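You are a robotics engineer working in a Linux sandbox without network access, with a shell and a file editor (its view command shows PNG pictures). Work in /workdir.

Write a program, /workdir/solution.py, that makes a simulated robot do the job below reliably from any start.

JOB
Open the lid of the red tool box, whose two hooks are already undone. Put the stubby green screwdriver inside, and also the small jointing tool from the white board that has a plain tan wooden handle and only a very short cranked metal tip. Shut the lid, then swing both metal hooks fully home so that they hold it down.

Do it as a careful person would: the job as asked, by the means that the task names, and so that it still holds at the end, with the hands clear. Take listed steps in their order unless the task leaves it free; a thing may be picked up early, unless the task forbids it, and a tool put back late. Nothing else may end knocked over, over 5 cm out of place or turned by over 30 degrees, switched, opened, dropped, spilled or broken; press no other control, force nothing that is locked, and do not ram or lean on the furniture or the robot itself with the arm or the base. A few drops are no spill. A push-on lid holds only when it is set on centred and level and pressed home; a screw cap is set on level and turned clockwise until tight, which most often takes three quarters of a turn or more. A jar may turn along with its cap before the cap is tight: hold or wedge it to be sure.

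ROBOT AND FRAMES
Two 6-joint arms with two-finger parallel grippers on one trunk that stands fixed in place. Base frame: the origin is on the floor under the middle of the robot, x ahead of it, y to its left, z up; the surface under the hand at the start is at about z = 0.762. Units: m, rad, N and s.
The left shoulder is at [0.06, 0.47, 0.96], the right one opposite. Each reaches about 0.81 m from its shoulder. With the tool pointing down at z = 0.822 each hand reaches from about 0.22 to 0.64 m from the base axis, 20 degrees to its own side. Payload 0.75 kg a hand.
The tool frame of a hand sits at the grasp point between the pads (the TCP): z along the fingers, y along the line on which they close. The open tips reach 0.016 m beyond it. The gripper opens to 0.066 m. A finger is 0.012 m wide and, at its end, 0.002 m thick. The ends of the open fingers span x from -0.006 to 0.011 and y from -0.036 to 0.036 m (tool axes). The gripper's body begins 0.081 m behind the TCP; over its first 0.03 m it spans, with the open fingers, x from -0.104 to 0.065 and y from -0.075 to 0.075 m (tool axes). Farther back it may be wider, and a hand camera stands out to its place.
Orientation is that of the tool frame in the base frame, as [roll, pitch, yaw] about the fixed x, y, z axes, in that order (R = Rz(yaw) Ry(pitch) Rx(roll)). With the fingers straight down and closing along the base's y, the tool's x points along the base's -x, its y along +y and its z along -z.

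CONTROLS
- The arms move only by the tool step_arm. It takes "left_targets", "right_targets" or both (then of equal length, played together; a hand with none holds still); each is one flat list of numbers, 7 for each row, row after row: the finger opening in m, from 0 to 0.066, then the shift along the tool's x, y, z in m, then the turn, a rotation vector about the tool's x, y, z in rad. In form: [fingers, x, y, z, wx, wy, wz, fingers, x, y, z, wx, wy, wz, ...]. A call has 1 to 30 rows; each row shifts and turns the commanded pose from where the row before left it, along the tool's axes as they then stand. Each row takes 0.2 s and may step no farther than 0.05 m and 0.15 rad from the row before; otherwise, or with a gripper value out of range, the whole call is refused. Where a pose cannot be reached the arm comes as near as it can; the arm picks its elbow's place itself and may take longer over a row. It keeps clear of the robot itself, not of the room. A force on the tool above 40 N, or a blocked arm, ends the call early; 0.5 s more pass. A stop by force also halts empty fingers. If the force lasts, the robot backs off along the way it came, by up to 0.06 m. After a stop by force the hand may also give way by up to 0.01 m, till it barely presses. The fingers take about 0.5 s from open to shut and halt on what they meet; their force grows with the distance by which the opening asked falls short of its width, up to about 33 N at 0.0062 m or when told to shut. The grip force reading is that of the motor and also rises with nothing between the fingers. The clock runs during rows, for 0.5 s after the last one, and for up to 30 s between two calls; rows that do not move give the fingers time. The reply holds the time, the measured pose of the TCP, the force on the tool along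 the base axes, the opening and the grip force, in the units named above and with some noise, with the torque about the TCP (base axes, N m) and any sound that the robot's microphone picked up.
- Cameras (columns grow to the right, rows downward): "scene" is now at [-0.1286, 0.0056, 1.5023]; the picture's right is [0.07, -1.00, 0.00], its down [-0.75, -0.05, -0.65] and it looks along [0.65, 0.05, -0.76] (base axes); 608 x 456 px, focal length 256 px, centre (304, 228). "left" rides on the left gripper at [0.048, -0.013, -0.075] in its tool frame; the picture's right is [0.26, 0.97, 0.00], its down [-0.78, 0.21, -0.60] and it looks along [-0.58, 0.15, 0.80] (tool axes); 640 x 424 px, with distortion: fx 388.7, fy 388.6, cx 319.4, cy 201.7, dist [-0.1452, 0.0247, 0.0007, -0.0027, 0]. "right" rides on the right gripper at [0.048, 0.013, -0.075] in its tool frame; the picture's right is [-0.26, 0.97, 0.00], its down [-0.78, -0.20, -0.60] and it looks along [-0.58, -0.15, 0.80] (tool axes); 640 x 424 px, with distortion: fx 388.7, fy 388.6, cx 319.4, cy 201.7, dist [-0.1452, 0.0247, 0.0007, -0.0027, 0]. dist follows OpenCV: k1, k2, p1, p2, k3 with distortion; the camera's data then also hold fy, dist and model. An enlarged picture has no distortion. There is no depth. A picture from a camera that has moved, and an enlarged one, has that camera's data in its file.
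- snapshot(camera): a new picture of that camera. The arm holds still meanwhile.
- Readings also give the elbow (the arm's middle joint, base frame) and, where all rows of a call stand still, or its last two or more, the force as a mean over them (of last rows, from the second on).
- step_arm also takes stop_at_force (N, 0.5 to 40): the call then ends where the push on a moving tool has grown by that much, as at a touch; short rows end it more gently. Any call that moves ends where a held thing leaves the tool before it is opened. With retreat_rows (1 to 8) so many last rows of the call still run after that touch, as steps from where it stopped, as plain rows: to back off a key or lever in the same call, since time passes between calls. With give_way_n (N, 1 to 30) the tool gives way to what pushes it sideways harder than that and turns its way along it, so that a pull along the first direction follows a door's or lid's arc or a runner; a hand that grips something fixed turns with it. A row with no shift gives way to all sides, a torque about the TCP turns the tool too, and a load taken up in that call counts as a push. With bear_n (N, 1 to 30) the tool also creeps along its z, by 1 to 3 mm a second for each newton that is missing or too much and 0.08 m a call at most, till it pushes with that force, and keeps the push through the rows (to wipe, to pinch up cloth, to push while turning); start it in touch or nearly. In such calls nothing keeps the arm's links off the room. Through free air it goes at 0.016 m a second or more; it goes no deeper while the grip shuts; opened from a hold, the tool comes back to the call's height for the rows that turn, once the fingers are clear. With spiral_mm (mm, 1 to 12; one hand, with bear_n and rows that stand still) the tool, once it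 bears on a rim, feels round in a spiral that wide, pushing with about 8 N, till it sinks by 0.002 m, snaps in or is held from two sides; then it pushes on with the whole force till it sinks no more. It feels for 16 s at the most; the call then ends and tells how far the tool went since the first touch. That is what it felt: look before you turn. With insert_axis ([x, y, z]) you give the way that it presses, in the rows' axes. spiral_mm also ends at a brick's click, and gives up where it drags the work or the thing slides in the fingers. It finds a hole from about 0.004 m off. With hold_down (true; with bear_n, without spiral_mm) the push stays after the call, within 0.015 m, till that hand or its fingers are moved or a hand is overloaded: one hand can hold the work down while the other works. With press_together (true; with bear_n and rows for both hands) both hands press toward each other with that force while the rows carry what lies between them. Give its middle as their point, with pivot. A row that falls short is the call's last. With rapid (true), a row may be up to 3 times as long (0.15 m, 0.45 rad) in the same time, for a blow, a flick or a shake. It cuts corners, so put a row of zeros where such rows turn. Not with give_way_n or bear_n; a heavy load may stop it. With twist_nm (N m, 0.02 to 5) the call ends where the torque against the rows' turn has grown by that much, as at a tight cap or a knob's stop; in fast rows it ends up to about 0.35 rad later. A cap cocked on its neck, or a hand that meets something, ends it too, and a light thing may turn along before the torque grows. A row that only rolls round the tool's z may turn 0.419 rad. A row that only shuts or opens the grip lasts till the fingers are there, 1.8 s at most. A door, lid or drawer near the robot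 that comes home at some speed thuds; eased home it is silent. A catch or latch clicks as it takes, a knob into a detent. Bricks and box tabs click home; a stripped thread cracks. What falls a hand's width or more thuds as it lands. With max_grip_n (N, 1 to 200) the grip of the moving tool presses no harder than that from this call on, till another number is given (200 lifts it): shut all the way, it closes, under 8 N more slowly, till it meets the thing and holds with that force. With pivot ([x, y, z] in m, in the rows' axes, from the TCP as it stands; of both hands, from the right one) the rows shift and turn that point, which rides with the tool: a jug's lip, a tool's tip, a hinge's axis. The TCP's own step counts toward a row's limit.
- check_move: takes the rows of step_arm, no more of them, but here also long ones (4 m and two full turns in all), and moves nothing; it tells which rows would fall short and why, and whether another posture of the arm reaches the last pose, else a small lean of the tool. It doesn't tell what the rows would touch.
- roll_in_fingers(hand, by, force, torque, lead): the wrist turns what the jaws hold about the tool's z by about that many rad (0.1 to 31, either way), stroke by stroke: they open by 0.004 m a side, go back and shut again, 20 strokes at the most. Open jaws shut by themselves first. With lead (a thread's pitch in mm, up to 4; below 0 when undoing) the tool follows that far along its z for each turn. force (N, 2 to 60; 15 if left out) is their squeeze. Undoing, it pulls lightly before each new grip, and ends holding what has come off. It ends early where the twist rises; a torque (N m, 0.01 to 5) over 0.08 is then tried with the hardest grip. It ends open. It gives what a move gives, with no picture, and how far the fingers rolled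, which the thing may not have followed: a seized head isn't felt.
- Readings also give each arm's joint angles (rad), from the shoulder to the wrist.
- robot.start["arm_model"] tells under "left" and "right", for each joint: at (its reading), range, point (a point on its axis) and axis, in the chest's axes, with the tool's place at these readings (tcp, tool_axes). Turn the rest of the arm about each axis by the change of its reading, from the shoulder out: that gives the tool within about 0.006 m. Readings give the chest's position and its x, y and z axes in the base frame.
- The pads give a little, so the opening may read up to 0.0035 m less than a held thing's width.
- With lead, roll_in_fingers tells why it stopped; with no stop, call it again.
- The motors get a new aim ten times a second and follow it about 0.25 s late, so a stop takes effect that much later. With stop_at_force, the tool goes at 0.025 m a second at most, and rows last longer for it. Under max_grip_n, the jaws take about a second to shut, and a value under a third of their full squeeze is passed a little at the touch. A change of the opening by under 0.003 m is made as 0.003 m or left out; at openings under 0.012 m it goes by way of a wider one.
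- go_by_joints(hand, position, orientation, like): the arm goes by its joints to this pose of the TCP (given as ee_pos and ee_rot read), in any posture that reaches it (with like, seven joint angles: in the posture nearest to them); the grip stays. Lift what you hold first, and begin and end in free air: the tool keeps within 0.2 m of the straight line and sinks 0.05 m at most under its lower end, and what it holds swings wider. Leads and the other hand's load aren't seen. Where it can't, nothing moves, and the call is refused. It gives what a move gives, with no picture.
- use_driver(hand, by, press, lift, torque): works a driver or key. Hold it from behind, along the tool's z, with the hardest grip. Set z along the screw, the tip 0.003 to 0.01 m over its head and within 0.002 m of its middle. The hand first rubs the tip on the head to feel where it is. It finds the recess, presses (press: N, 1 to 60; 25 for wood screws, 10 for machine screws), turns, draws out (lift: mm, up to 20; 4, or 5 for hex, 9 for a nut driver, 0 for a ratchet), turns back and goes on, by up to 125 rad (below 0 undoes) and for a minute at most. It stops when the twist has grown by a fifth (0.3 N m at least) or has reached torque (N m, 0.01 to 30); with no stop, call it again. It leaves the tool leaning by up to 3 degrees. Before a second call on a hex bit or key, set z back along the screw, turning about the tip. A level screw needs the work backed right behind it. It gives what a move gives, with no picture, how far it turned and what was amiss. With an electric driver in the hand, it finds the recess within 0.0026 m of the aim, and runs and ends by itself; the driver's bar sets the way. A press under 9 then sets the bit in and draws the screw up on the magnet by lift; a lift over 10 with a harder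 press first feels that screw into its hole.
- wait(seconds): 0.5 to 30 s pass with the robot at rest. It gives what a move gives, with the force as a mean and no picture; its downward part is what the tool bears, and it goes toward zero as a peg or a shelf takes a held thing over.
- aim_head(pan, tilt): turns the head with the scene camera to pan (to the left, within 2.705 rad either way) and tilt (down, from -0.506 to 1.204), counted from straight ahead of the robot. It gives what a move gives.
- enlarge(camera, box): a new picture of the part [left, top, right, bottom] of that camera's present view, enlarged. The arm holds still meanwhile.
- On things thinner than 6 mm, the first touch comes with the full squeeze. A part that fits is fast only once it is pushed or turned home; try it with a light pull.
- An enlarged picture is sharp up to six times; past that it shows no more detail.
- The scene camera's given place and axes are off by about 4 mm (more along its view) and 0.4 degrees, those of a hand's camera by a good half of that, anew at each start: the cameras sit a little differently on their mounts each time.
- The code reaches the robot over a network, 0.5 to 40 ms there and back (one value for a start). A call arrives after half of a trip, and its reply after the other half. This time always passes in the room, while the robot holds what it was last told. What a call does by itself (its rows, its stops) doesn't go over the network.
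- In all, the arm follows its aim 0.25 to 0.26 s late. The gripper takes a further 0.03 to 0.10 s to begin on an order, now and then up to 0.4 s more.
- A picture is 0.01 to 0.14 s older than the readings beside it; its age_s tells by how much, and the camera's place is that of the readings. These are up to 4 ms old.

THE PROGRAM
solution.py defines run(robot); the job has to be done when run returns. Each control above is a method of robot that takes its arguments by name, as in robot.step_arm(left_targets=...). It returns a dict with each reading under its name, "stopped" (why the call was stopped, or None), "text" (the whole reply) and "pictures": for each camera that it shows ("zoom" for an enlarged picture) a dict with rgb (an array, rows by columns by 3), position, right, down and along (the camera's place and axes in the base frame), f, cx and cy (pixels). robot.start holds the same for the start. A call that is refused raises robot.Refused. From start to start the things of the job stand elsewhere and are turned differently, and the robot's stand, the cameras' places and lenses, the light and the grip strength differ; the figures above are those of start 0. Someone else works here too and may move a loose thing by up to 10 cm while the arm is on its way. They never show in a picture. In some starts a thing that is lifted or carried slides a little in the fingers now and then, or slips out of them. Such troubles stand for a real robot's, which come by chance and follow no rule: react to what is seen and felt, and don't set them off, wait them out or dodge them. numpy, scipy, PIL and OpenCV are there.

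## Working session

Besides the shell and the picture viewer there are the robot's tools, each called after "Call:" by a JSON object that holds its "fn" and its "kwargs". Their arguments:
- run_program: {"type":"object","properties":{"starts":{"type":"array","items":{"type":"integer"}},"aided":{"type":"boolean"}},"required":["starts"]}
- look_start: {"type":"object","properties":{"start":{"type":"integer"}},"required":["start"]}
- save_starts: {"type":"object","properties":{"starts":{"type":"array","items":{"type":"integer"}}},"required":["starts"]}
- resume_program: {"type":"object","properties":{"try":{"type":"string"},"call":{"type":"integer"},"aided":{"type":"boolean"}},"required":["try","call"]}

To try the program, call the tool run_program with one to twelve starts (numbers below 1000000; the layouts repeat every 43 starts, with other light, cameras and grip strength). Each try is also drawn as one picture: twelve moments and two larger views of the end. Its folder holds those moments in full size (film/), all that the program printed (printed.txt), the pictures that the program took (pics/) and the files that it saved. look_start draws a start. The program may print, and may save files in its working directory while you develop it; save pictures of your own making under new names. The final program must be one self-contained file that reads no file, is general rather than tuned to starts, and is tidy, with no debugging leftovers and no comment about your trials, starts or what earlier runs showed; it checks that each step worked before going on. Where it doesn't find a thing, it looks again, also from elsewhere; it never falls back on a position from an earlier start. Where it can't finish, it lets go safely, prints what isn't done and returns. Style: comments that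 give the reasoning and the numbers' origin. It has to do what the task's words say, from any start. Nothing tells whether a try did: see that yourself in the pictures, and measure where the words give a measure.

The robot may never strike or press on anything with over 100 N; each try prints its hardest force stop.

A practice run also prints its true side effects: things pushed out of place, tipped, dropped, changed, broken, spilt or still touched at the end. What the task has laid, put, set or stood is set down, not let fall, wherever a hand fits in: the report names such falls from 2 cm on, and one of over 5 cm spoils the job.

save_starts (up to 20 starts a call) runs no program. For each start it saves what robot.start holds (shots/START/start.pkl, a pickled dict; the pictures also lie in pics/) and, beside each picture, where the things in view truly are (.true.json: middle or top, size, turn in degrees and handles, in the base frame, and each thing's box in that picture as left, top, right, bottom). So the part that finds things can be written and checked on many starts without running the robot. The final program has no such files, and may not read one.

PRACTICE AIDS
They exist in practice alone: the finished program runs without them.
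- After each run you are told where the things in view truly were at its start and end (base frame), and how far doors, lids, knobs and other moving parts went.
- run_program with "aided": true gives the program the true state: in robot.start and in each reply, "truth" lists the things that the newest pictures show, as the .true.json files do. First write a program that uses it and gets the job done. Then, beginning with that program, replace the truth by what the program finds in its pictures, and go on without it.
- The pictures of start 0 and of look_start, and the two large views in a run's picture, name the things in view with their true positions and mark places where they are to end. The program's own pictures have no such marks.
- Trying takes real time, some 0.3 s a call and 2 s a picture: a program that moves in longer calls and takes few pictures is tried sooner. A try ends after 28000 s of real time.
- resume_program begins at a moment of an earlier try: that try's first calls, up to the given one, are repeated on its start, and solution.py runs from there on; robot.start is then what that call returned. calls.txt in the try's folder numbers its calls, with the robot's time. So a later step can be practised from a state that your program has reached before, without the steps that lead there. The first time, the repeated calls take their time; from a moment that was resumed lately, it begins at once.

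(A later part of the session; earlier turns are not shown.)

View /workdir/view/m0.png

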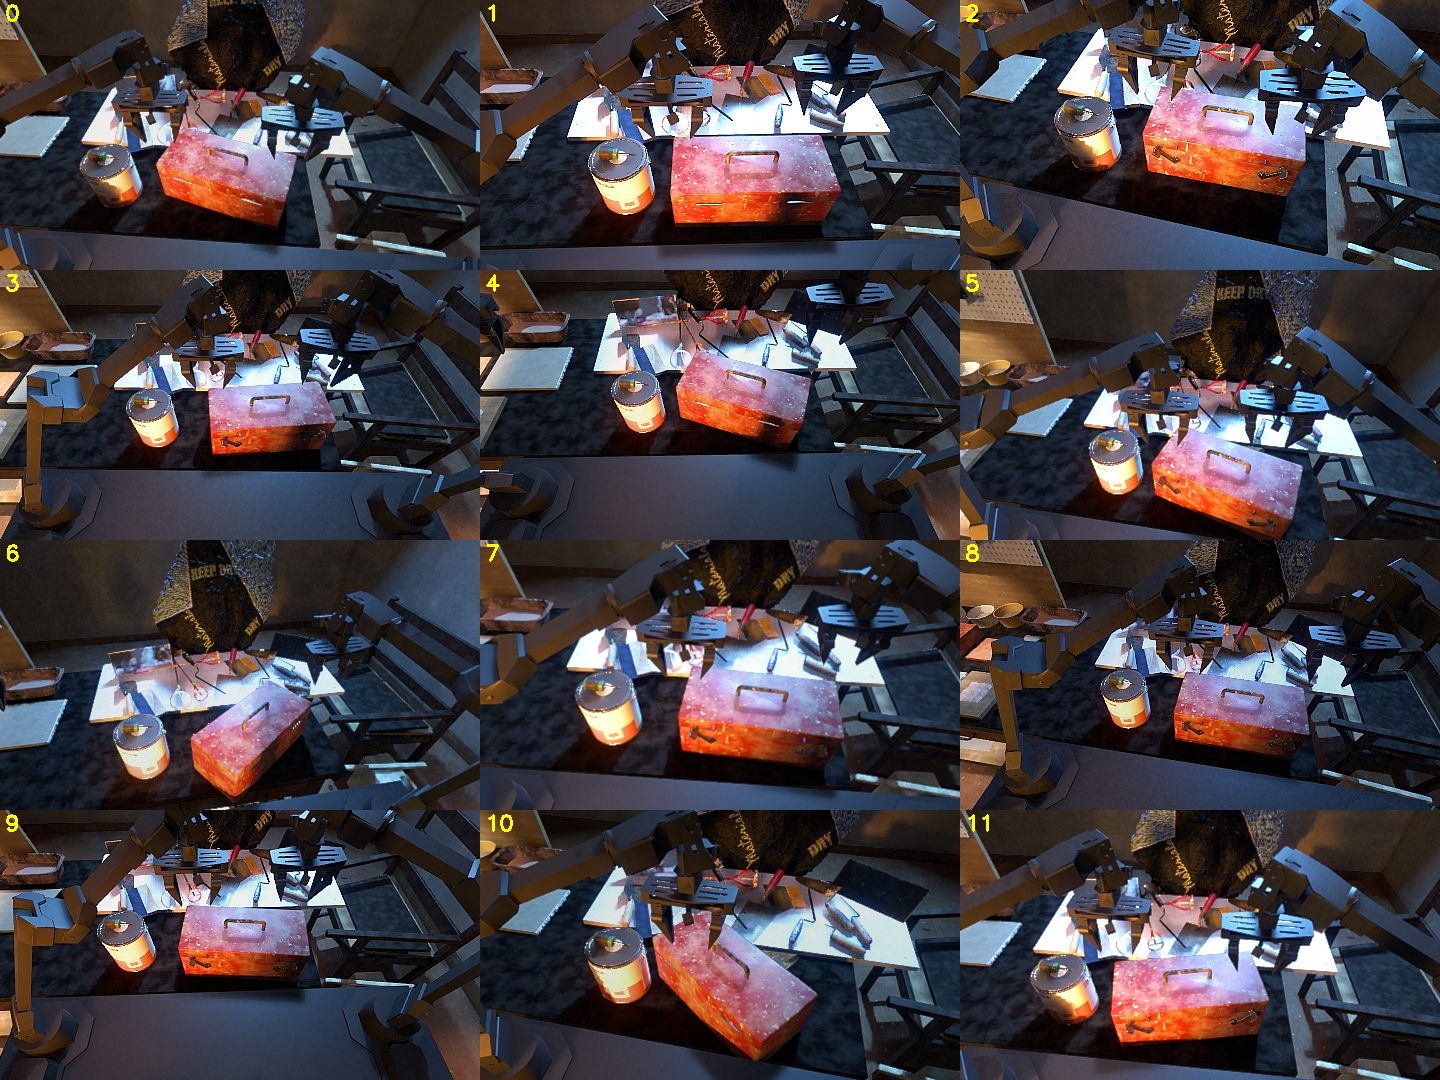

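View /workdir/view/m12.png

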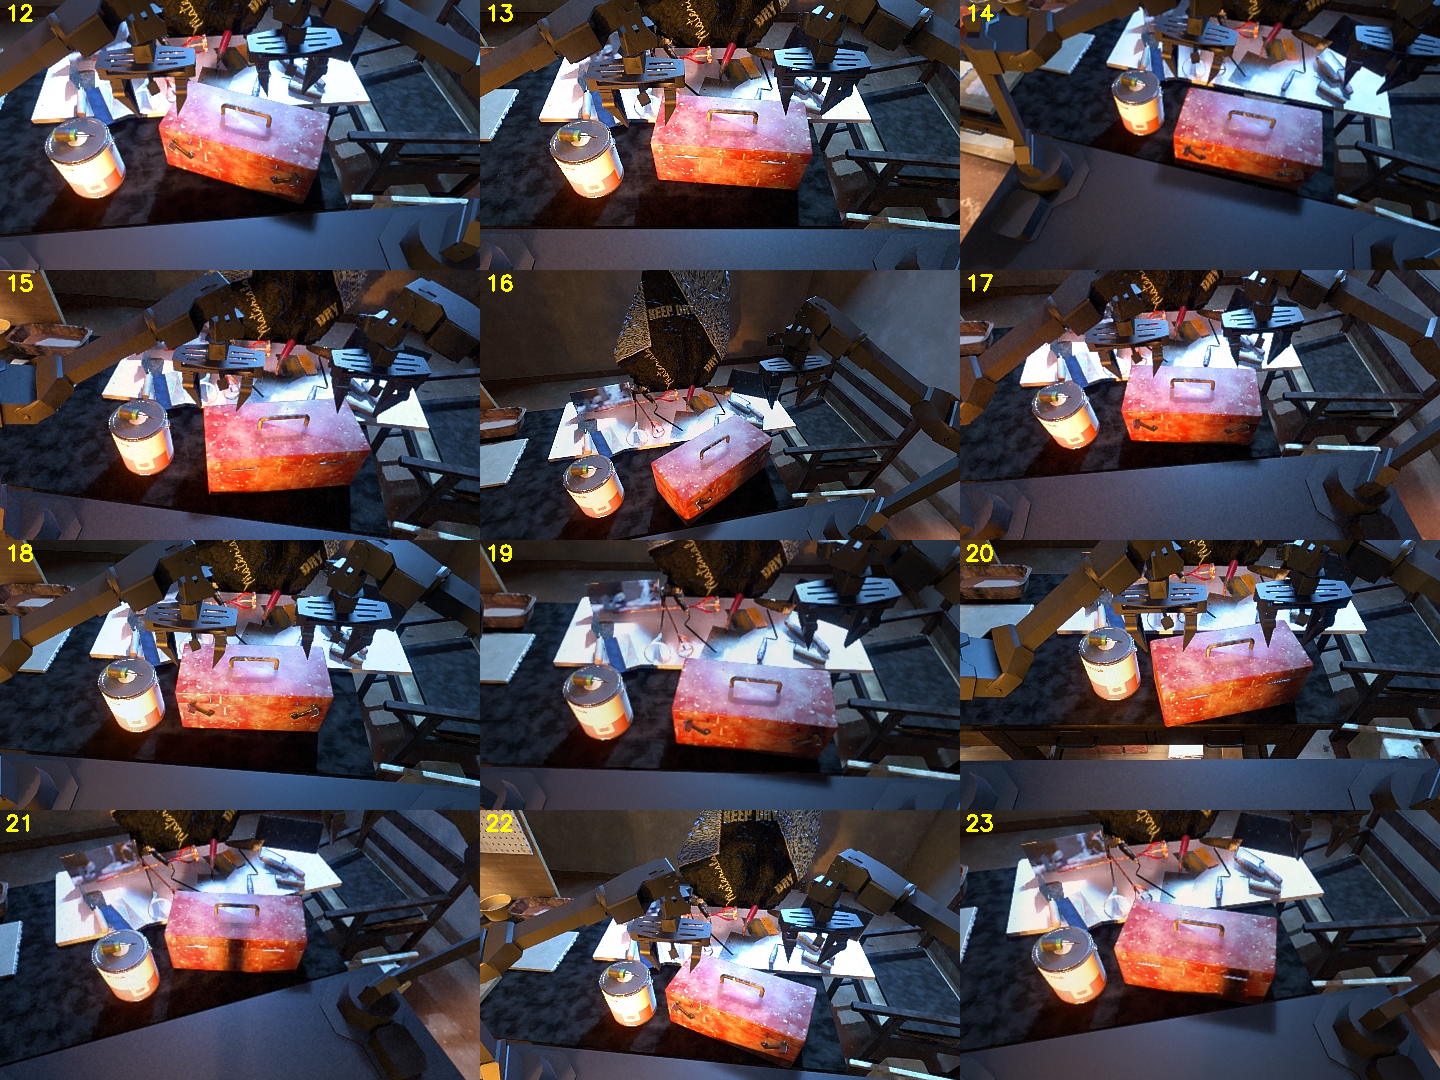

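```bash
cd /workdir; python3 -c "
import json
for s in (2,3,16,23):
  for c in ['scene']:
    for t in json.load(open(f'shots/{s}/pics/000_{c}.true.json'))['things']:
        if 'tool box' in t['name']: print(s,t)
import pickle
for s in range(0,43,4):
    d=pickle.load(open(f'shots/{s}/start.pkl','rb'))
    print(s,[(c,p['f'],p['cx'],p['cy'],p.get('dist'),p['rgb'].shape) for c,p in d['pictures'].items()], d['pictures']['scene']['position'])
"
```

```text
2 {'name': 'tool box lid', 'centre': [0.448, 0.042, 0.916], 'handles': [[0.448, 0.042, 0.957]], 'moves': 'turns', 'axis': [-0.02, 1.0, 0.0], 'pivot': [0.545, 0.044, 0.884], 'now': -0.0, 'shut_open': [0.0, 105.0], 'box': [263, 146, 426, 232]}
2 {'name': 'tool box', 'centre': [0.449, 0.042, 0.822], 'size': [0.4, 0.19, 0.12], 'yaw': -89.0, 'tilt': 0, 'foot_top_z': [0.762, 0.883], 'box': [264, 204, 421, 256]}
2 {'name': 'right tool box hook', 'centre': [0.347, -0.103, 0.869], 'handles': [[0.338, -0.12, 0.879]], 'moves': 'turns', 'axis': [1.0, 0.02, 0.01], 'pivot': [0.35, -0.07, 0.854], 'now': 50.2, 'shut_open': [0.0, 80.0], 'box': [377, 226, 409, 241]}
2 {'name': 'left tool box hook', 'centre': [0.341, 0.183, 0.869], 'handles': [[0.332, 0.199, 0.879]], 'moves': 'turns', 'axis': [-1.0, -0.02, -0.01], 'pivot': [0.346, 0.15, 0.854], 'now': 50.9, 'shut_open': [0.0, 80.0], 'box': [272, 204, 301, 224]}
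3 {'name': 'tool box lid', 'centre': [0.38, -0.142, 0.915], 'handles': [[0.38, -0.142, 0.956]], 'moves': 'turns', 'axis': [-0.1, 1.0, 0.0], 'pivot': [0.477, -0.132, 0.882], 'now': -0.0, 'shut_open': [0.0, 105.0], 'box': [288, 172, 417, 229]}
3 {'name': 'tool box', 'centre': [0.38, -0.142, 0.822], 'size': [0.4, 0.19, 0.12], 'yaw': -84.0, 'tilt': 0, 'foot_top_z': [0.762, 0.882], 'box': [291, 220, 412, 247]}
3 {'name': 'right tool box hook', 'centre': [0.29, -0.294, 0.869], 'handles': [[0.282, -0.312, 0.879]], 'moves': 'turns', 'axis': [1.0, 0.1, 0.0], 'pivot': [0.29, -0.261, 0.854], 'now': 50.3, 'shut_open': [0.0, 80.0], 'box': [381, 219, 407, 232]}
3 {'name': 'left tool box hook', 'centre': [0.262, -0.01, 0.869], 'handles': [[0.251, 0.005, 0.879]], 'moves': 'turns', 'axis': [-1.0, -0.1, 0.0], 'pivot': [0.269, -0.043, 0.854], 'now': 50.3, 'shut_open': [0.0, 80.0], 'box': [301, 226, 322, 237]}
16 {'name': 'tool box lid', 'centre': [0.393, -0.155, 0.915], 'handles': [[0.393, -0.154, 0.957]], 'moves': 'turns', 'axis': [-0.48, 0.88, 0.0], 'pivot': [0.478, -0.107, 0.883], 'now': -0.0, 'shut_open': [0.0, 105.0], 'box': [251, 204, 373, 299]}
16 {'name': 'tool box', 'centre': [0.393, -0.154, 0.822], 'size': [0.4, 0.19, 0.12], 'yaw': -61.0, 'tilt': 0, 'foot_top_z': [0.762, 0.882], 'box': [253, 237, 370, 316]}
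16 {'name': 'right tool box hook', 'centre': [0.371, -0.33, 0.87], 'handles': [[0.37, -0.349, 0.879]], 'moves': 'turns', 'axis': [0.88, 0.48, 0.0], 'pivot': [0.358, -0.299, 0.854], 'now': 50.0, 'shut_open': [0.0, 80.0], 'box': [353, 239, 372, 257]}
16 {'name': 'left tool box hook', 'centre': [0.232, -0.08, 0.869], 'handles': [[0.216, -0.07, 0.879]], 'moves': 'turns', 'axis': [-0.88, -0.48, 0.0], 'pivot': [0.251, -0.107, 0.854], 'now': 50.8, 'shut_open': [0.0, 80.0], 'box': [294, 286, 313, 300]}
23 {'name': 'tool box lid', 'centre': [0.366, -0.136, 0.915], 'handles': [[0.366, -0.136, 0.956]], 'moves': 'turns', 'axis': [-0.37, -0.93, 0.0], 'pivot': [0.276, -0.101, 0.882], 'now': -0.0, 'shut_open': [0.0, 105.0], 'box': [234, 149, 397, 233]}
23 {'name': 'tool box', 'centre': [0.366, -0.136, 0.822], 'size': [0.4, 0.19, 0.12], 'yaw': 69.0, 'tilt': 0, 'foot_top_z': [0.762, 0.882], 'box': [237, 208, 391, 255]}
23 {'name': 'right tool box hook', 'centre': [0.515, -0.041, 0.869], 'handles': [[0.53, -0.029, 0.879]], 'moves': 'turns', 'axis': [-0.93, 0.37, 0.0], 'pivot': [0.5, -0.071, 0.854], 'now': 50.3, 'shut_open': [0.0, 80.0]}
23 {'name': 'left tool box hook', 'centre': [0.411, -0.307, 0.869], 'handles': [[0.414, -0.326, 0.879]], 'moves': 'turns', 'axis': [0.93, -0.37, 0.0], 'pivot': [0.42, -0.275, 0.854], 'now': 50.3, 'shut_open': [0.0, 80.0]}
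0 [('scene', 255.9, 304.0, 228.0, None, (456, 608, 3)), ('right', 388.7, 319.4, 201.7, array([-0.1452,  0.0247,  0.0007, -0.0027,  0.    ]), (424, 640, 3)), ('left', 388.7, 319.4, 201.7, array([-0.1452,  0.0247,  0.0007, -0.0027,  0.    ]), (424, 640, 3))] [-0.1286  0.0056  1.5023]
4 [('scene', 236.0, 304.0, 228.0, None, (456, 608, 3)), ('right', 388.7, 319.4, 201.7, array([-0.1452,  0.0247,  0.0007, -0.0027,  0.    ]), (424, 640, 3)), ('left', 388.7, 319.4, 201.7, array([-0.1452,  0.0247,  0.0007, -0.0027,  0.    ]), (424, 640, 3))] [-1.3970e-01 -1.2000e-03  1.4885e+00]
8 [('scene', 238.7, 304.0, 228.0, None, (456, 608, 3)), ('right', 388.7, 319.4, 201.7, array([-0.1452,  0.0247,  0.0007, -0.0027,  0.    ]), (424, 640, 3)), ('left', 388.7, 319.4, 201.7, array([-0.1452,  0.0247,  0.0007, -0.0027,  0.    ]), (424, 640, 3))] [-0.1324  0.0132  1.4983]
12 [('scene', 311.1, 304.0, 228.0, None, (456, 608, 3)), ('right', 388.7, 319.4, 201.7, array([-0.1452,  0.0247,  0.0007, -0.0027,  0.    ]), (424, 640, 3)), ('left', 388.7, 319.4, 201.7, array([-0.1452,  0.0247,  0.0007, -0.0027,  0.    ]), (424, 640, 3))] [-0.1345 -0.0059  1.4946]
16 [('scene', 231.8, 304.0, 228.0, None, (456, 608, 3)), ('right', 388.7, 319.4, 201.7, array([-0.1452,  0.0247,  0.0007, -0.0027,  0.    ]), (424, 640, 3)), ('left', 388.7, 319.4, 201.7, array([-0.1452,  0.0247,  0.0007, -0.0027,  0.    ]), (424, 640, 3))] [-0.1262 -0.0158  1.5084]
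20 [('scene', 298.8, 304.0, 228.0, None, (456, 608, 3)), ('right', 388.7, 319.4, 201.7, array([-0.1452,  0.0247,  0.0007, -0.0027,  0.    ]), (424, 640, 3)), ('left', 388.7, 319.4, 201.7, array([-0.1452,  0.0247,  0.0007, -0.0027,  0.    ]), (424, 640, 3))] [-1.348e-01 -3.000e-04  1.494e+00]
24 [('scene', 243.0, 304.0, 228.0, None, (456, 608, 3)), ('right', 388.7, 319.4, 201.7, array([-0.1452,  0.0247,  0.0007, -0.0027,  0.    ]), (424, 640, 3)), ('left', 388.7, 319.4, 201.7, array([-0.1452,  0.0247,  0.0007, -0.0027,  0.    ]), (424, 640, 3))] [-0.1234 -0.003   1.5107]
28 [('scene', 300.0, 304.0, 228.0, None, (456, 608, 3)), ('right', 388.7, 319.4, 201.7, array([-0.1452,  0.0247,  0.0007, -0.0027,  0.    ]), (424, 640, 3)), ('left', 388.7, 319.4, 201.7, array([-0.1452,  0.0247,  0.0007, -0.0027,  0.    ]), (424, 640, 3))] [-0.1295  0.015   1.5028]
32 [('scene', 260.3, 304.0, 228.0, None, (456, 608, 3)), ('right', 388.7, 319.4, 201.7, array([-0.1452,  0.0247,  0.0007, -0.0027,  0.    ]), (424, 640, 3)), ('left', 388.7, 319.4, 201.7, array([-0.1452,  0.0247,  0.0007, -0.0027,  0.    ]), (424, 640, 3))] [-1.3260e-01  1.0000e-04  1.4966e+00]
36 [('scene', 311.5, 304.0, 228.0, None, (456, 608, 3)), ('right', 388.7, 319.4, 201.7, array([-0.1452,  0.0247,  0.0007, -0.0027,  0.    ]), (424, 640, 3)), ('left', 388.7, 319.4, 201.7, array([-0.1452,  0.0247,  0.0007, -0.0027,  0.    ]), (424, 640, 3))] [-0.1351  0.0138  1.4951]
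40 [('scene', 270.9, 304.0, 228.0, None, (456, 608, 3)), ('right', 388.7, 319.4, 201.7, array([-0.1452,  0.0247,  0.0007, -0.0027,  0.    ]), (424, 640, 3)), ('left', 388.7, 319.4, 201.7, array([-0.1452,  0.0247,  0.0007, -0.0027,  0.    ]), (424, 640, 3))] [-1.2960e-01 -3.0000e-04  1.5005e+00]
```

```bash
cd /workdir; cat > solution.py <<'E'
import numpy as np, cv2, pickle
def run(robot):
    s=robot.start
    print(s.keys()); print(s['truth'])
    T={}
    tr=s['truth']
    for t in (tr if isinstance(tr,list) else tr['things']): T[t['name']]=t
    p=s['pictures']['scene']
    def proj(X):
        d=np.array(X)-p['position']; z=d@p['along']
        return p['cx']+p['f']*(d@p['right'])/z, p['cy']+p['f']*(d@p['down'])/z
    for n,h in (('tool box',100),('left tool box hook',38),('right tool box hook',38),('stubby screwdriver',38),('short jointer',38)):
        if n in T:
            u,v=proj(T[n]['centre'])
            r=robot.enlarge(camera='scene',box=[int(u-h*4/3),int(v-h),int(u+h*4/3),int(v+h)])
            print(n,r['text']); z=r['pictures']['zoom']; print({k:(v.shape if k=='rgb' else v) for k,v in z.items()})
    print([m for m in dir(robot) if not m.startswith('_')])
E
```

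```text
(no output)
```

Call:
{"fn": "run_program", "kwargs": {"starts": [2], "aided": true}}

```text
start 2: the program ran to its end; ended at 0 s after 5 calls; force stops 0; side effects: none; picture: runs/005_start2/film.png
truly, at the start (base frame, m): tool box lid middle [0.448, 0.042, 0.916], turned to -0.0 degrees (shut 0.0, open 105.0); stubby screwdriver middle [0.38, 0.41, 0.939], turned -90.0 degrees; tool box middle [0.449, 0.042, 0.822], turned -89.0 degrees; short jointer middle [0.674, -0.233, 0.792], turned 67.0 degrees; right tool box hook middle [0.347, -0.103, 0.869], turned to 50.2 degrees (shut 0.0, open 80.0); left tool box hook middle [0.341, 0.183, 0.869], turned to 50.9 degrees (shut 0.0, open 80.0); lid middle [0.38, 0.41, 0.921], turned -90.0 degrees; emulsion tin middle [0.38, 0.41, 0.84], turned -90.0 degrees
truly, at the end (base frame, m): tool box lid middle [0.448, 0.042, 0.916], turned to -0.0 degrees (shut 0.0, open 105.0); stubby screwdriver middle [0.38, 0.41, 0.939], turned -90.0 degrees; tool box middle [0.449, 0.042, 0.822], turned -89.0 degrees; short jointer middle [0.674, -0.233, 0.792], turned 67.0 degrees; right tool box hook middle [0.347, -0.103, 0.869], turned to 50.2 degrees (shut 0.0, open 80.0); left tool box hook middle [0.341, 0.183, 0.869], turned to 50.9 degrees (shut 0.0, open 80.0); lid middle [0.38, 0.41, 0.921], turned -90.0 degrees; emulsion tin middle [0.38, 0.41, 0.84], turned -90.0 degrees
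truly, parts that move: tool box lid turns from 0 (shut) to 105 (open) degrees: -0 at the start, -0 to -0 on the way, -0 at the end; right tool box hook turns from 0 (shut) to 80 (open) degrees: 50.2 at the start, 50.2 to 50.2 on the way, 50.2 at the end; left tool box hook turns from 0 (shut) to 80 (open) degrees: 50.9 at the start, 50.9 to 50.9 on the way, 50.9 at the end
0.883]}, {'name': 'short jointer', 'centre': [0.674, -0.233, 0.792], 'size': [0.156, 0.081, 0.026], 'yaw': 67.0, 'tilt': 2, 'foot_top_z': [0.776, 0.807]}, {'name': 'right tool box hook', 'centre': [0.347, -0.103, 0.869], 'handles': [[0.338, -0.12, 0.879]], 'moves': 'turns', 'axis': [1.0, 0.02, 0.01], 'pivot': [0.35, -0.07, 0.854], 'now': 50.2, 'shut_open': [0.0, 80.0]}, {'name': 'left tool box hook', 'centre': [0.341, 0.183, 0.869], 'handles': [[0.332, 0.199, 0.879]], 'moves': 'turns', 'axis': [-1.0, -0.02, -0.01], 'pivot': [0.346, 0.15, 0.854], 'now': 50.9, 'shut_open': [0.0, 80.0]}, {'name': 'lid', 'centre': [0.38, 0.41, 0.921], 'size': [0.147, 0.147, 0.004], 'yaw': -90.0, 'tilt': 0, 'foot_top_z': [0.92, 0.923]}, {'name': 'emulsion tin', 'centre': [0.38, 0.41, 0.84], 'size': [0.148, 0.148, 0.157], 'yaw': -90.0, 'tilt': 0, 'foot_top_z': [0.762, 0.919]}]
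tool box 2.28 times; it has an f, cx and cy of its own
{'position': array([-0.1354,  0.0173,  1.4957]), 'right': array([ 0.2352, -0.9719,  0.    ]), 'down': array([-0.7883, -0.1908, -0.585 ]), 'along': array([ 0.5686,  0.1376, -0.811 ]), 'f': 705.0, 'cx': 214.1, 'cy': 287.2, 'age_s': 0.014, 'rgb': (456, 608, 3)}
left tool box hook 6.00 times; it has an f, cx and cy of its own
{'position': array([-0.1354,  0.0173,  1.4957]), 'right': array([ 0.2352, -0.9719,  0.    ]), 'down': array([-0.7883, -0.1908, -0.585 ]), 'along': array([ 0.5686,  0.1376, -0.811 ]), 'f': 1857.5, 'cx': 421.0, 'cy': 324.0, 'age_s': 0.024, 'rgb': (456, 608, 3)}
right tool box hook 6.00 times; it has an f, cx and cy of its own
{'position': array([-0.1354,  0.0173,  1.4957]), 'right': array([ 0.2352, -0.9719,  0.    ]), 'down': array([-0.7883, -0.1908, -0.585 ]), 'along': array([ 0.5686,  0.1376, -0.811 ]), 'f': 1857.5, 'cx': -251.0, 'cy': 210.0, 'age_s': 0.044, 'rgb': (456, 608, 3)}
stubby screwdriver 6.00 times; it has an f, cx and cy of its own
{'position': array([-0.1354,  0.0173,  1.4957]), 'right': array([ 0.2352, -0.9719,  0.    ]), 'down': array([-0.7883, -0.1908, -0.585 ]), 'along': array([ 0.5686,  0.1376, -0.811 ]), 'f': 1857.5, 'cx': 913.0, 'cy': 594.0, 'age_s': 0.021, 'rgb': (456, 608, 3)}
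short jointer 6.00 times; it has an f, cx and cy of its own
{'position': array([-0.1354,  0.0173,  1.4957]), 'right': array([ 0.2352, -0.9719,  0.    ]), 'down': array([-0.7883, -0.1908, -0.585 ]), 'along': array([ 0.5686,  0.1376, -0.811 ]), 'f': 1857.5, 'cx': -503.0, 'cy': 564.0, 'age_s': 0.041, 'rgb': (456, 608, 3)}
['Refused', 'start']
```

```bash
cd /workdir; ls -R runs/005_start2; cat runs/005_start2/calls.txt; cat > mont.py <<'E'
import sys,cv2,numpy as np
# usage: mont.py out cols [scale] files...
out=sys.argv[1]; cols=int(sys.argv[2]); sc=float(sys.argv[3]); fs=sys.argv[4:]
ims=[]
for f in fs:
    im=cv2.imread(f); im=cv2.resize(im,None,fx=sc,fy=sc,interpolation=cv2.INTER_AREA if sc<1 else cv2.INTER_CUBIC)
    cv2.putText(im,'/'.join(f.split('/')[-3:]).replace('pics/','').replace('film/',''),(4,14),0,0.45,(0,255,255),1)
    ims.append(im)
H=max(i.shape[0] for i in ims);W=max(i.shape[1] for i in ims)
rows=(len(ims)+cols-1)//cols
M=np.zeros((rows*H,cols*W,3),np.uint8)
for k,i in enumerate(ims): M[k//cols*H:k//cols*H+i.shape[0],k%cols*W:k%cols*W+i.shape[1]]=i
cv2.imwrite(out,M)
E
python3 mont.py view/a.png 3 1 runs/005_start2/pics/00[1-5]*zoom*.png
```

```text
runs/005_start2:
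calls.txt
film
film.png
pics
printed.txt
solution.py

runs/005_start2/film:
00_0s.png
01_0s.png
02_0s.png
03_0s.png
04_0s.png
05_0s.png
06_0s.png
07_0s.png
08_0s.png
09_0s.png
10_0s.png
11_0s.png

runs/005_start2/pics:
000_left.json
000_left.png
000_right.json
000_right.png
000_scene.json
000_scene.png
001_zoom.json
001_zoom.png
002_zoom.json
002_zoom.png
003_zoom.json
003_zoom.png
004_zoom.json
004_zoom.png
005_zoom.json
005_zoom.png
1 0.0 s enlarge
2 0.1 s enlarge
3 0.1 s enlarge
4 0.1 s enlarge
5 0.1 s enlarge
```

View /workdir/view/a.png

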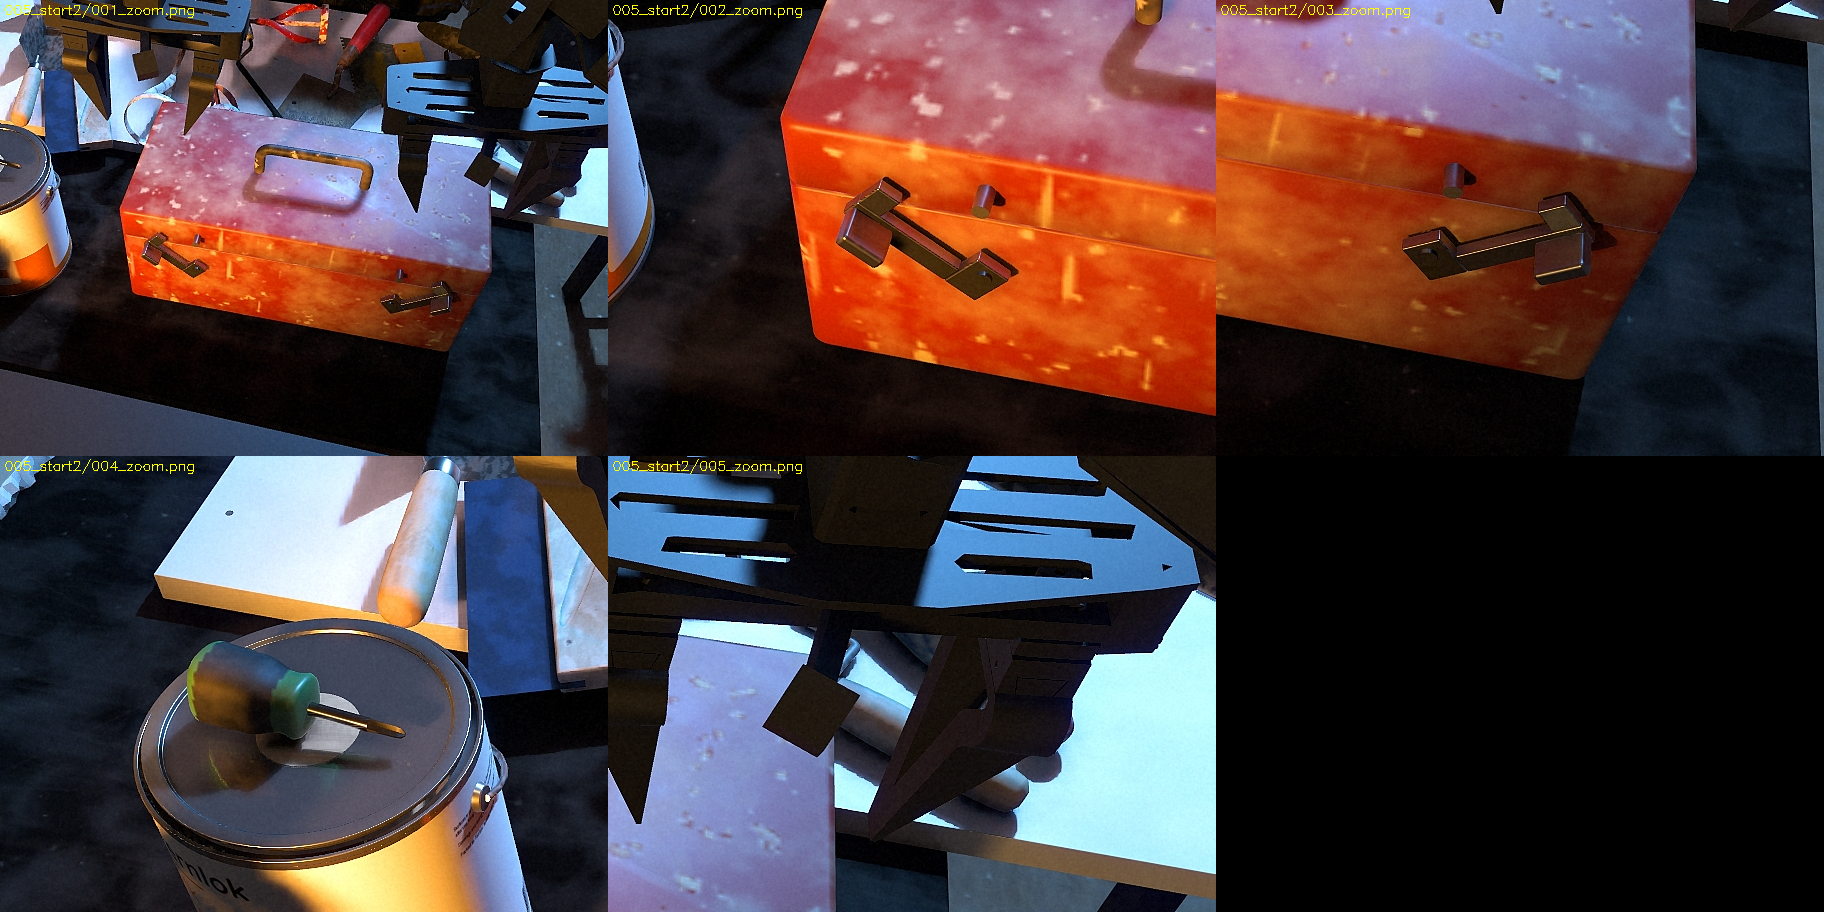

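View /workdir/runs/005_start2/film.png

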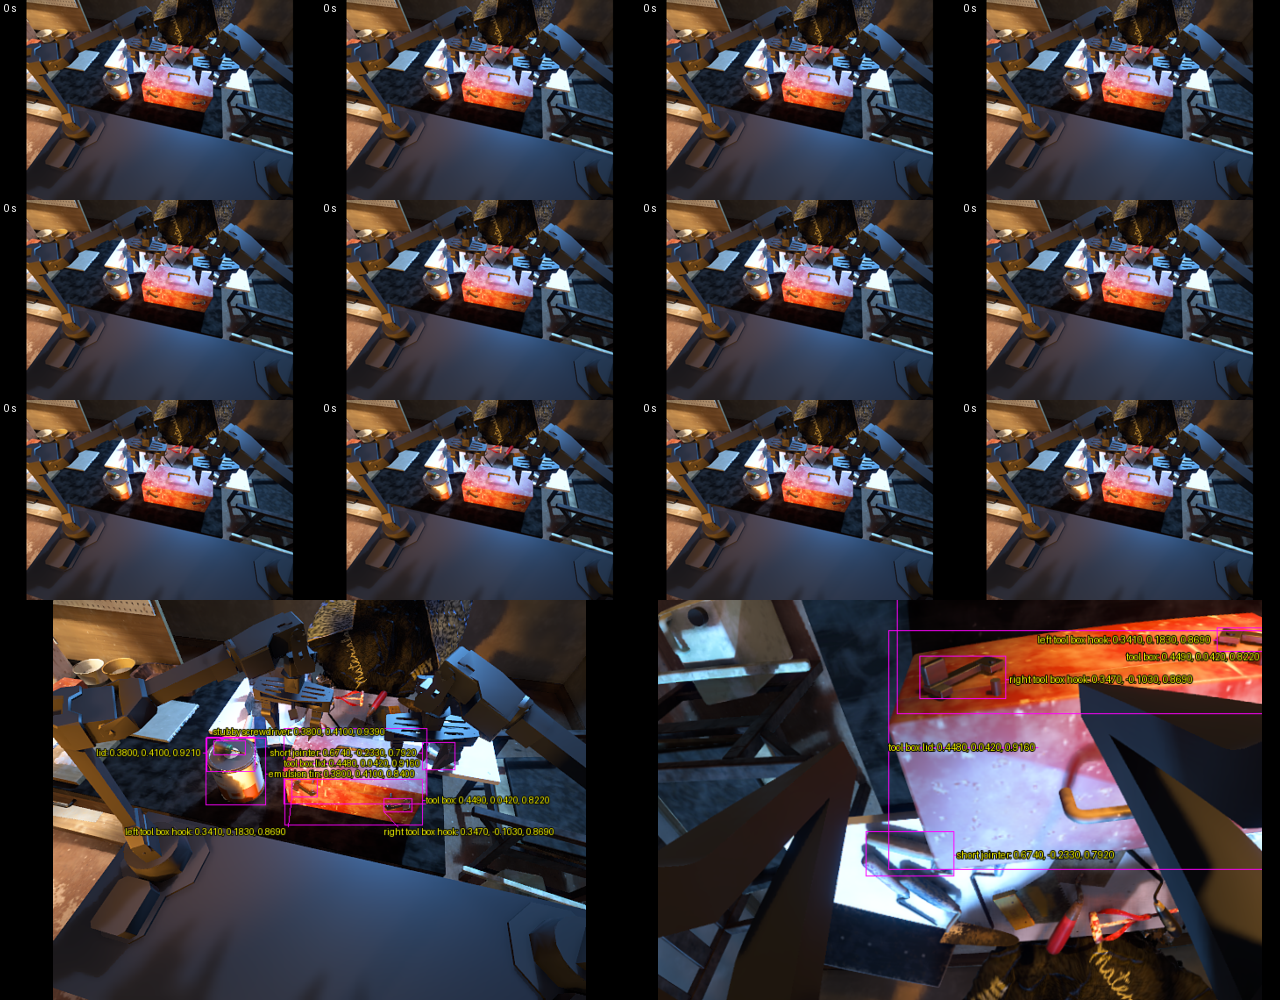

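```bash
cd /workdir; cat > solution.py <<'E'
import numpy as np, cv2, pickle, time
from scipy.spatial.transform import Rotation as Rot
def pose(r,h):
    return np.array(r[h+'_ee_pos']), Rot.from_euler('xyz',r[h+'_ee_rot']).as_matrix()
def rows(p0,R0,p1,R1,g,n):
    out=[];w=Rot.from_matrix(R0.T@R1).as_rotvec()/n;R=R0.copy()
    for i in range(n):
        out+= [g]+list(R.T@(p1-p0)/n)+list(w); R=R@Rot.from_rotvec(w).as_matrix()
    return [float(x) for x in out]
D=np.diag([-1.,1,-1])
def run(robot):
    s=robot.start
    T={t['name']:t for t in s['truth']}
    pl,Rl=pose(s,'left');pr,Rr=pose(s,'right')
    L=np.array([0.25,0.55,1.15]);Rp=np.array([0.25,-0.55,1.15])
    t=time.time()
    print(robot.check_move(left_targets=rows(pl,Rl,L,D,0.066,15)))
    r=robot.step_arm(left_targets=rows(pl,Rl,L,D,0.066,15),right_targets=rows(pr,Rr,Rp,D,0.066,15))
    print(time.time()-t, r.keys(), r['pictures'].keys()); print(r['text'])
    for i in range(3):
        r=robot.step_arm(left_targets=[0.066,0,0,0,0,0,0]*2,right_targets=[0.066,0,0,0,0,0,0]*2)
        print(r['left_ee_pos'],r['left_ee_rot'],r['right_ee_pos'],r['right_ee_rot'],r['clock'])
    r=robot.wait(seconds=1);print(r['text'])
    r=robot.snapshot(camera='scene');print(r['text'],r.keys())
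    p=r['pictures']['scene']
    def proj(X):
        d=np.array(X)-p['position']; z=d@p['along']
        return p['cx']+p['f']*(d@p['right'])/z, p['cy']+p['f']*(d@p['down'])/z
    for n,h in (('short jointer',100),('short jointer',38)):
        if n in T:
            u,v=proj(T[n]['centre'])
            r=robot.enlarge(camera='scene',box=[int(u-h*4/3),int(v-h),int(u+h*4/3),int(v+h)])
    # right hand above the jointer
    J=np.array(T['short jointer']['centre'])
    tgt=J+[-0.13,0,0.24]
    r=robot.step_arm(right_targets=rows(Rp,D,tgt,D,0.066,15)); print(tgt,r['text'])
    r=robot.snapshot(camera='right')
    r=robot.enlarge(camera='right',box=[160,100,480,312]); print(r['text'],{k:(v.shape if k=='rgb' else v) for k,v in r['pictures']['zoom'].items()})
E
```

```text
(no output)
```

Call:
{"fn": "run_program", "kwargs": {"starts": [2], "aided": true}}

```text
start 2: the program ran to its end; ended at 11 s after 12 calls; force stops 0; side effects: none; picture: runs/006_start2/film.png
truly, at the start (base frame, m): tool box lid middle [0.448, 0.042, 0.916], turned to -0.0 degrees (shut 0.0, open 105.0); stubby screwdriver middle [0.38, 0.41, 0.939], turned -90.0 degrees; tool box middle [0.449, 0.042, 0.822], turned -89.0 degrees; short jointer middle [0.674, -0.233, 0.792], turned 67.0 degrees; right tool box hook middle [0.347, -0.103, 0.869], turned to 50.2 degrees (shut 0.0, open 80.0); left tool box hook middle [0.341, 0.183, 0.869], turned to 50.9 degrees (shut 0.0, open 80.0); lid middle [0.38, 0.41, 0.921], turned -90.0 degrees; emulsion tin middle [0.38, 0.41, 0.84], turned -90.0 degrees
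truly, at the end (base frame, m): tool box lid middle [0.448, 0.042, 0.916], turned to -0.0 degrees (shut 0.0, open 105.0); stubby screwdriver middle [0.38, 0.41, 0.939], turned -90.0 degrees; tool box middle [0.449, 0.042, 0.822], turned -89.0 degrees; short jointer middle [0.674, -0.233, 0.792], turned 67.0 degrees; right tool box hook middle [0.347, -0.103, 0.869], turned to 50.2 degrees (shut 0.0, open 80.0); left tool box hook middle [0.341, 0.183, 0.869], turned to 50.9 degrees (shut 0.0, open 80.0); lid middle [0.38, 0.41, 0.921], turned -90.0 degrees; pointing jointer middle [0.781, -0.272, 0.792], turned 31.0 degrees; flat jointer middle [0.772, -0.093, 0.793], turned 6.0 degrees; tan rag middle [0.563, -0.013, 0.765], its own corners [[0.588, 0.078, 0.768], [0.509, -0.044, 0.762], [0.59, -0.102, 0.767], [0.51, 0.018, 0.762]], 62% lying open; emulsion tin middle [0.38, 0.41, 0.84], turned -90.0 degrees; tongue trowel middle [0.847, -0.166, 0.799], turned 59.0 degrees; bucket trowel middle [0.772, 0.046, 0.816], turned 161.0 degrees; notched spreader middle [0.856, -0.036, 0.785], turned 107.0 degrees
truly, parts that move: tool box lid turns from 0 (shut) to 105 (open) degrees: -0 at the start, -0 to -0 on the way, -0 at the end; right tool box hook turns from 0 (shut) to 80 (open) degrees: 50.2 at the start, 50.2 to 50.2 on the way, 50.2 at the end; left tool box hook turns from 0 (shut) to 80 (open) degrees: 50.9 at the start, 50.9 to 50.9 on the way, 50.9 at the end
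-3.316]
right joints allow a turn about the tool's z of: [3.491, -2.618]
chest position: [0.0, -0.0002, 0.9598]
chest axes: [[1.0, 0.0, 0.0], [0.0, 1.0, 0.0], [0.0, 0.0, 1.0]]
head pan, tilt: [0.237, 0.946]
[0.2486, 0.5495, 1.1462] [-3.128, 0.002, 3.14] [0.2478, -0.5524, 1.1465] [3.122, 0.005, 3.136] 4.5
[0.2487, 0.5495, 1.1464] [-3.128, 0.002, 3.14] [0.2479, -0.5524, 1.1467] [3.122, 0.005, 3.136] 5.4
[0.2487, 0.5496, 1.1466] [-3.128, 0.004, 3.14] [0.248, -0.5525, 1.1469] [3.122, 0.007, 3.136] 6.3
clock: 7.8
left_ee_pos: [0.2486, 0.5496, 1.1469]
left_ee_rot: [-3.128, 0.004, -3.141]
left_force: [-4.7, -3.5, -7.1]
left_mean force: [-4.93, -3.25, -8.12]
left_torque: [0.17, -0.22, 0.04]
left_grip_width: 0.066
left_grasp_force: 0.0
left_joint angles: [-0.412, -0.463, 0.0, 1.723, 0.014, 1.883, -0.41]
left_elbow: [-0.014, 0.438, 1.2551]
right_ee_pos: [0.2479, -0.5526, 1.147]
right_ee_rot: [3.122, 0.007, 3.136]
right_force: [-5.3, 3.6, -8.7]
right_mean force: [-5.3, 3.74, -8.57]
right_torque: [-0.17, -0.19, -0.08]
right_grip_width: 0.066
right_grasp_force: 0.1
right_joint angles: [-0.433, -0.461, 0.0, 1.721, 0.021, 1.883, -0.422]
right_elbow: [-0.0129, -0.436, 1.2551]
chest position: [0.0, -0.0002, 0.9598]
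chest axes: [[1.0, 0.0, 0.0], [0.0, 1.0, 0.0], [0.0, 0.0, 1.0]]
head pan, tilt: [0.237, 0.946]
taken dict_keys(['stopped', 'text', 'taken', 'truth', 'pictures'])
[ 0.544 -0.233  1.032] clock: 11.4
left_ee_pos: [0.2488, 0.5497, 1.1474]
left_ee_rot: [-3.128, 0.006, -3.141]
left_force: [-3.7, -2.3, -5.9]
left_torque: [0.16, -0.13, 0.03]
left_grip_width: 0.066
left_grasp_force: 0.1
left_joint angles: [-0.414, -0.461, 0.0, 1.721, 0.014, 1.885, -0.41]
left_elbow: [-0.013, 0.4381, 1.255]
right_ee_pos: [0.5424, -0.2355, 1.0338]
right_ee_rot: [3.13, -0.003, -3.141]
right_force: [-20.7, -10.7, -8.6]
right_torque: [0.17, -0.1, 0.05]
right_grip_width: 0.066
right_grasp_force: 0.1
right_joint angles: [0.449, 0.791, 0.0, 0.422, 0.014, 1.927, 0.452]
right_elbow: [0.2902, -0.36, 1.129]
right joints allow a turn about the tool's z of: [2.618, -3.491]
chest position: [0.0, -0.0002, 0.9598]
chest axes: [[1.0, 0.0, 0.0], [0.0, 1.0, 0.0], [0.0, 0.0, 1.0]]
head pan, tilt: [0.237, 0.946]
1.91 times; it has an f, cx and cy of its own {'position': array([ 0.4954, -0.2239,  1.109 ]), 'right': array([0.2557, 0.9667, 0.0107]), 'down': array([ 0.7776, -0.2123,  0.5918]), 'along': array([ 0.5744, -0.143 , -0.806 ]), 'f': 743.9, 'cx': 317.3, 'cy': 202.5, 'age_s': 0.031, 'rgb': (422, 640, 3)}
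```

```bash
cd /workdir; head -c 2500 runs/006_start2/printed.txt; ls runs/006_start2/pics; cat runs/006_start2/calls.txt
```

```text
{'stopped': None, 'text': 'every row is in reach', 'every row is in reach': '', 'truth': [{'name': 'tool box lid', 'centre': [0.448, 0.042, 0.916], 'handles': [[0.448, 0.042, 0.957]], 'moves': 'turns', 'axis': [-0.02, 1.0, 0.0], 'pivot': [0.545, 0.044, 0.884], 'now': -0.0, 'shut_open': [0.0, 105.0]}, {'name': 'stubby screwdriver', 'centre': [0.38, 0.41, 0.939], 'size': [0.095, 0.036, 0.033], 'yaw': -90.0, 'tilt': 0, 'foot_top_z': [0.923, 0.956], 'handles': [[0.38, 0.436, 0.939]]}, {'name': 'tool box', 'centre': [0.449, 0.042, 0.822], 'size': [0.4, 0.19, 0.12], 'yaw': -89.0, 'tilt': 0, 'foot_top_z': [0.762, 0.883]}, {'name': 'short jointer', 'centre': [0.674, -0.233, 0.792], 'size': [0.156, 0.081, 0.026], 'yaw': 67.0, 'tilt': 2, 'foot_top_z': [0.776, 0.807]}, {'name': 'right tool box hook', 'centre': [0.347, -0.103, 0.869], 'handles': [[0.338, -0.12, 0.879]], 'moves': 'turns', 'axis': [1.0, 0.02, 0.01], 'pivot': [0.35, -0.07, 0.854], 'now': 50.2, 'shut_open': [0.0, 80.0]}, {'name': 'left tool box hook', 'centre': [0.341, 0.183, 0.869], 'handles': [[0.332, 0.199, 0.879]], 'moves': 'turns', 'axis': [-1.0, -0.02, -0.01], 'pivot': [0.346, 0.15, 0.854], 'now': 50.9, 'shut_open': [0.0, 80.0]}, {'name': 'lid', 'centre': [0.38, 0.41, 0.921], 'size': [0.147, 0.147, 0.004], 'yaw': -90.0, 'tilt': 0, 'foot_top_z': [0.92, 0.923]}, {'name': 'emulsion tin', 'centre': [0.38, 0.41, 0.84], 'size': [0.148, 0.148, 0.157], 'yaw': -90.0, 'tilt': 0, 'foot_top_z': [0.762, 0.919]}], 'pictures': {}}
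3.7254152297973633 dict_keys(['stopped', 'text', 'clock', 'left_ee_pos', 'left_ee_rot', 'left_force', 'left_torque', 'left_grip_width', 'left_grasp_force', 'left_joint angles', 'left_elbow', 'right_ee_pos', 'right_ee_rot', 'right_force', 'right_torque', 'right_grip_width', 'right_grasp_force', 'right_joint angles', 'right_elbow', "left joints allow a turn about the tool's z of", "right joints allow a turn about the tool's z of", 'chest position', 'chest axes', 'head pan, tilt', 'truth', 'pictures']) dict_keys([])
clock: 3.5
left_ee_pos: [0.2487, 0.5484, 1.1457]
left_ee_rot: [-3.128, 0.0, 3.14]
left_force: [-6.6, -3.5, -11.2]
left_torque: [0.21, -0.25, 0.04]
left_grip_width: 0.066
left_grasp_force: 0.0
left_joint angles: [-0.405, -0.463, 0.0, 1.726, 0.014, 1.883, -0.405]
left_elbow: [-0.014, 0.438, 1.2551]
right_ee_pos: [0.2477, -0.5513, 1.1465]
right_ee_rot: [3.124, 0.005, 3.138]
right_force: [-6.6, 3.5, -11.1]
right_torque: [-0.27, -0.24, -0.07]
right_grip_width: 0.066
right_grasp_force000_left.json
000_left.png
000_right.json
000_right.png
000_scene.json
000_scene.png
008_scene.json
008_scene.png
009_zoom.json
009_zoom.png
010_zoom.json
010_zoom.png
012_right.json
012_right.png
013_zoom.json
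013_zoom.png
1 0.0 s check_move
2 3.5 s step_arm
3 4.5 s step_arm
4 5.4 s step_arm
5 6.3 s step_arm
6 7.8 s wait
7 7.8 s snapshot
8 7.8 s enlarge
9 7.8 s enlarge
10 11.4 s step_arm
11 11.4 s snapshot
12 11.4 s enlarge
```

```bash
cd /workdir; python3 mont.py view/a.png 3 1 runs/006_start2/pics/0{08,09,10,12,13}*.png
```

```text
(no output)
```

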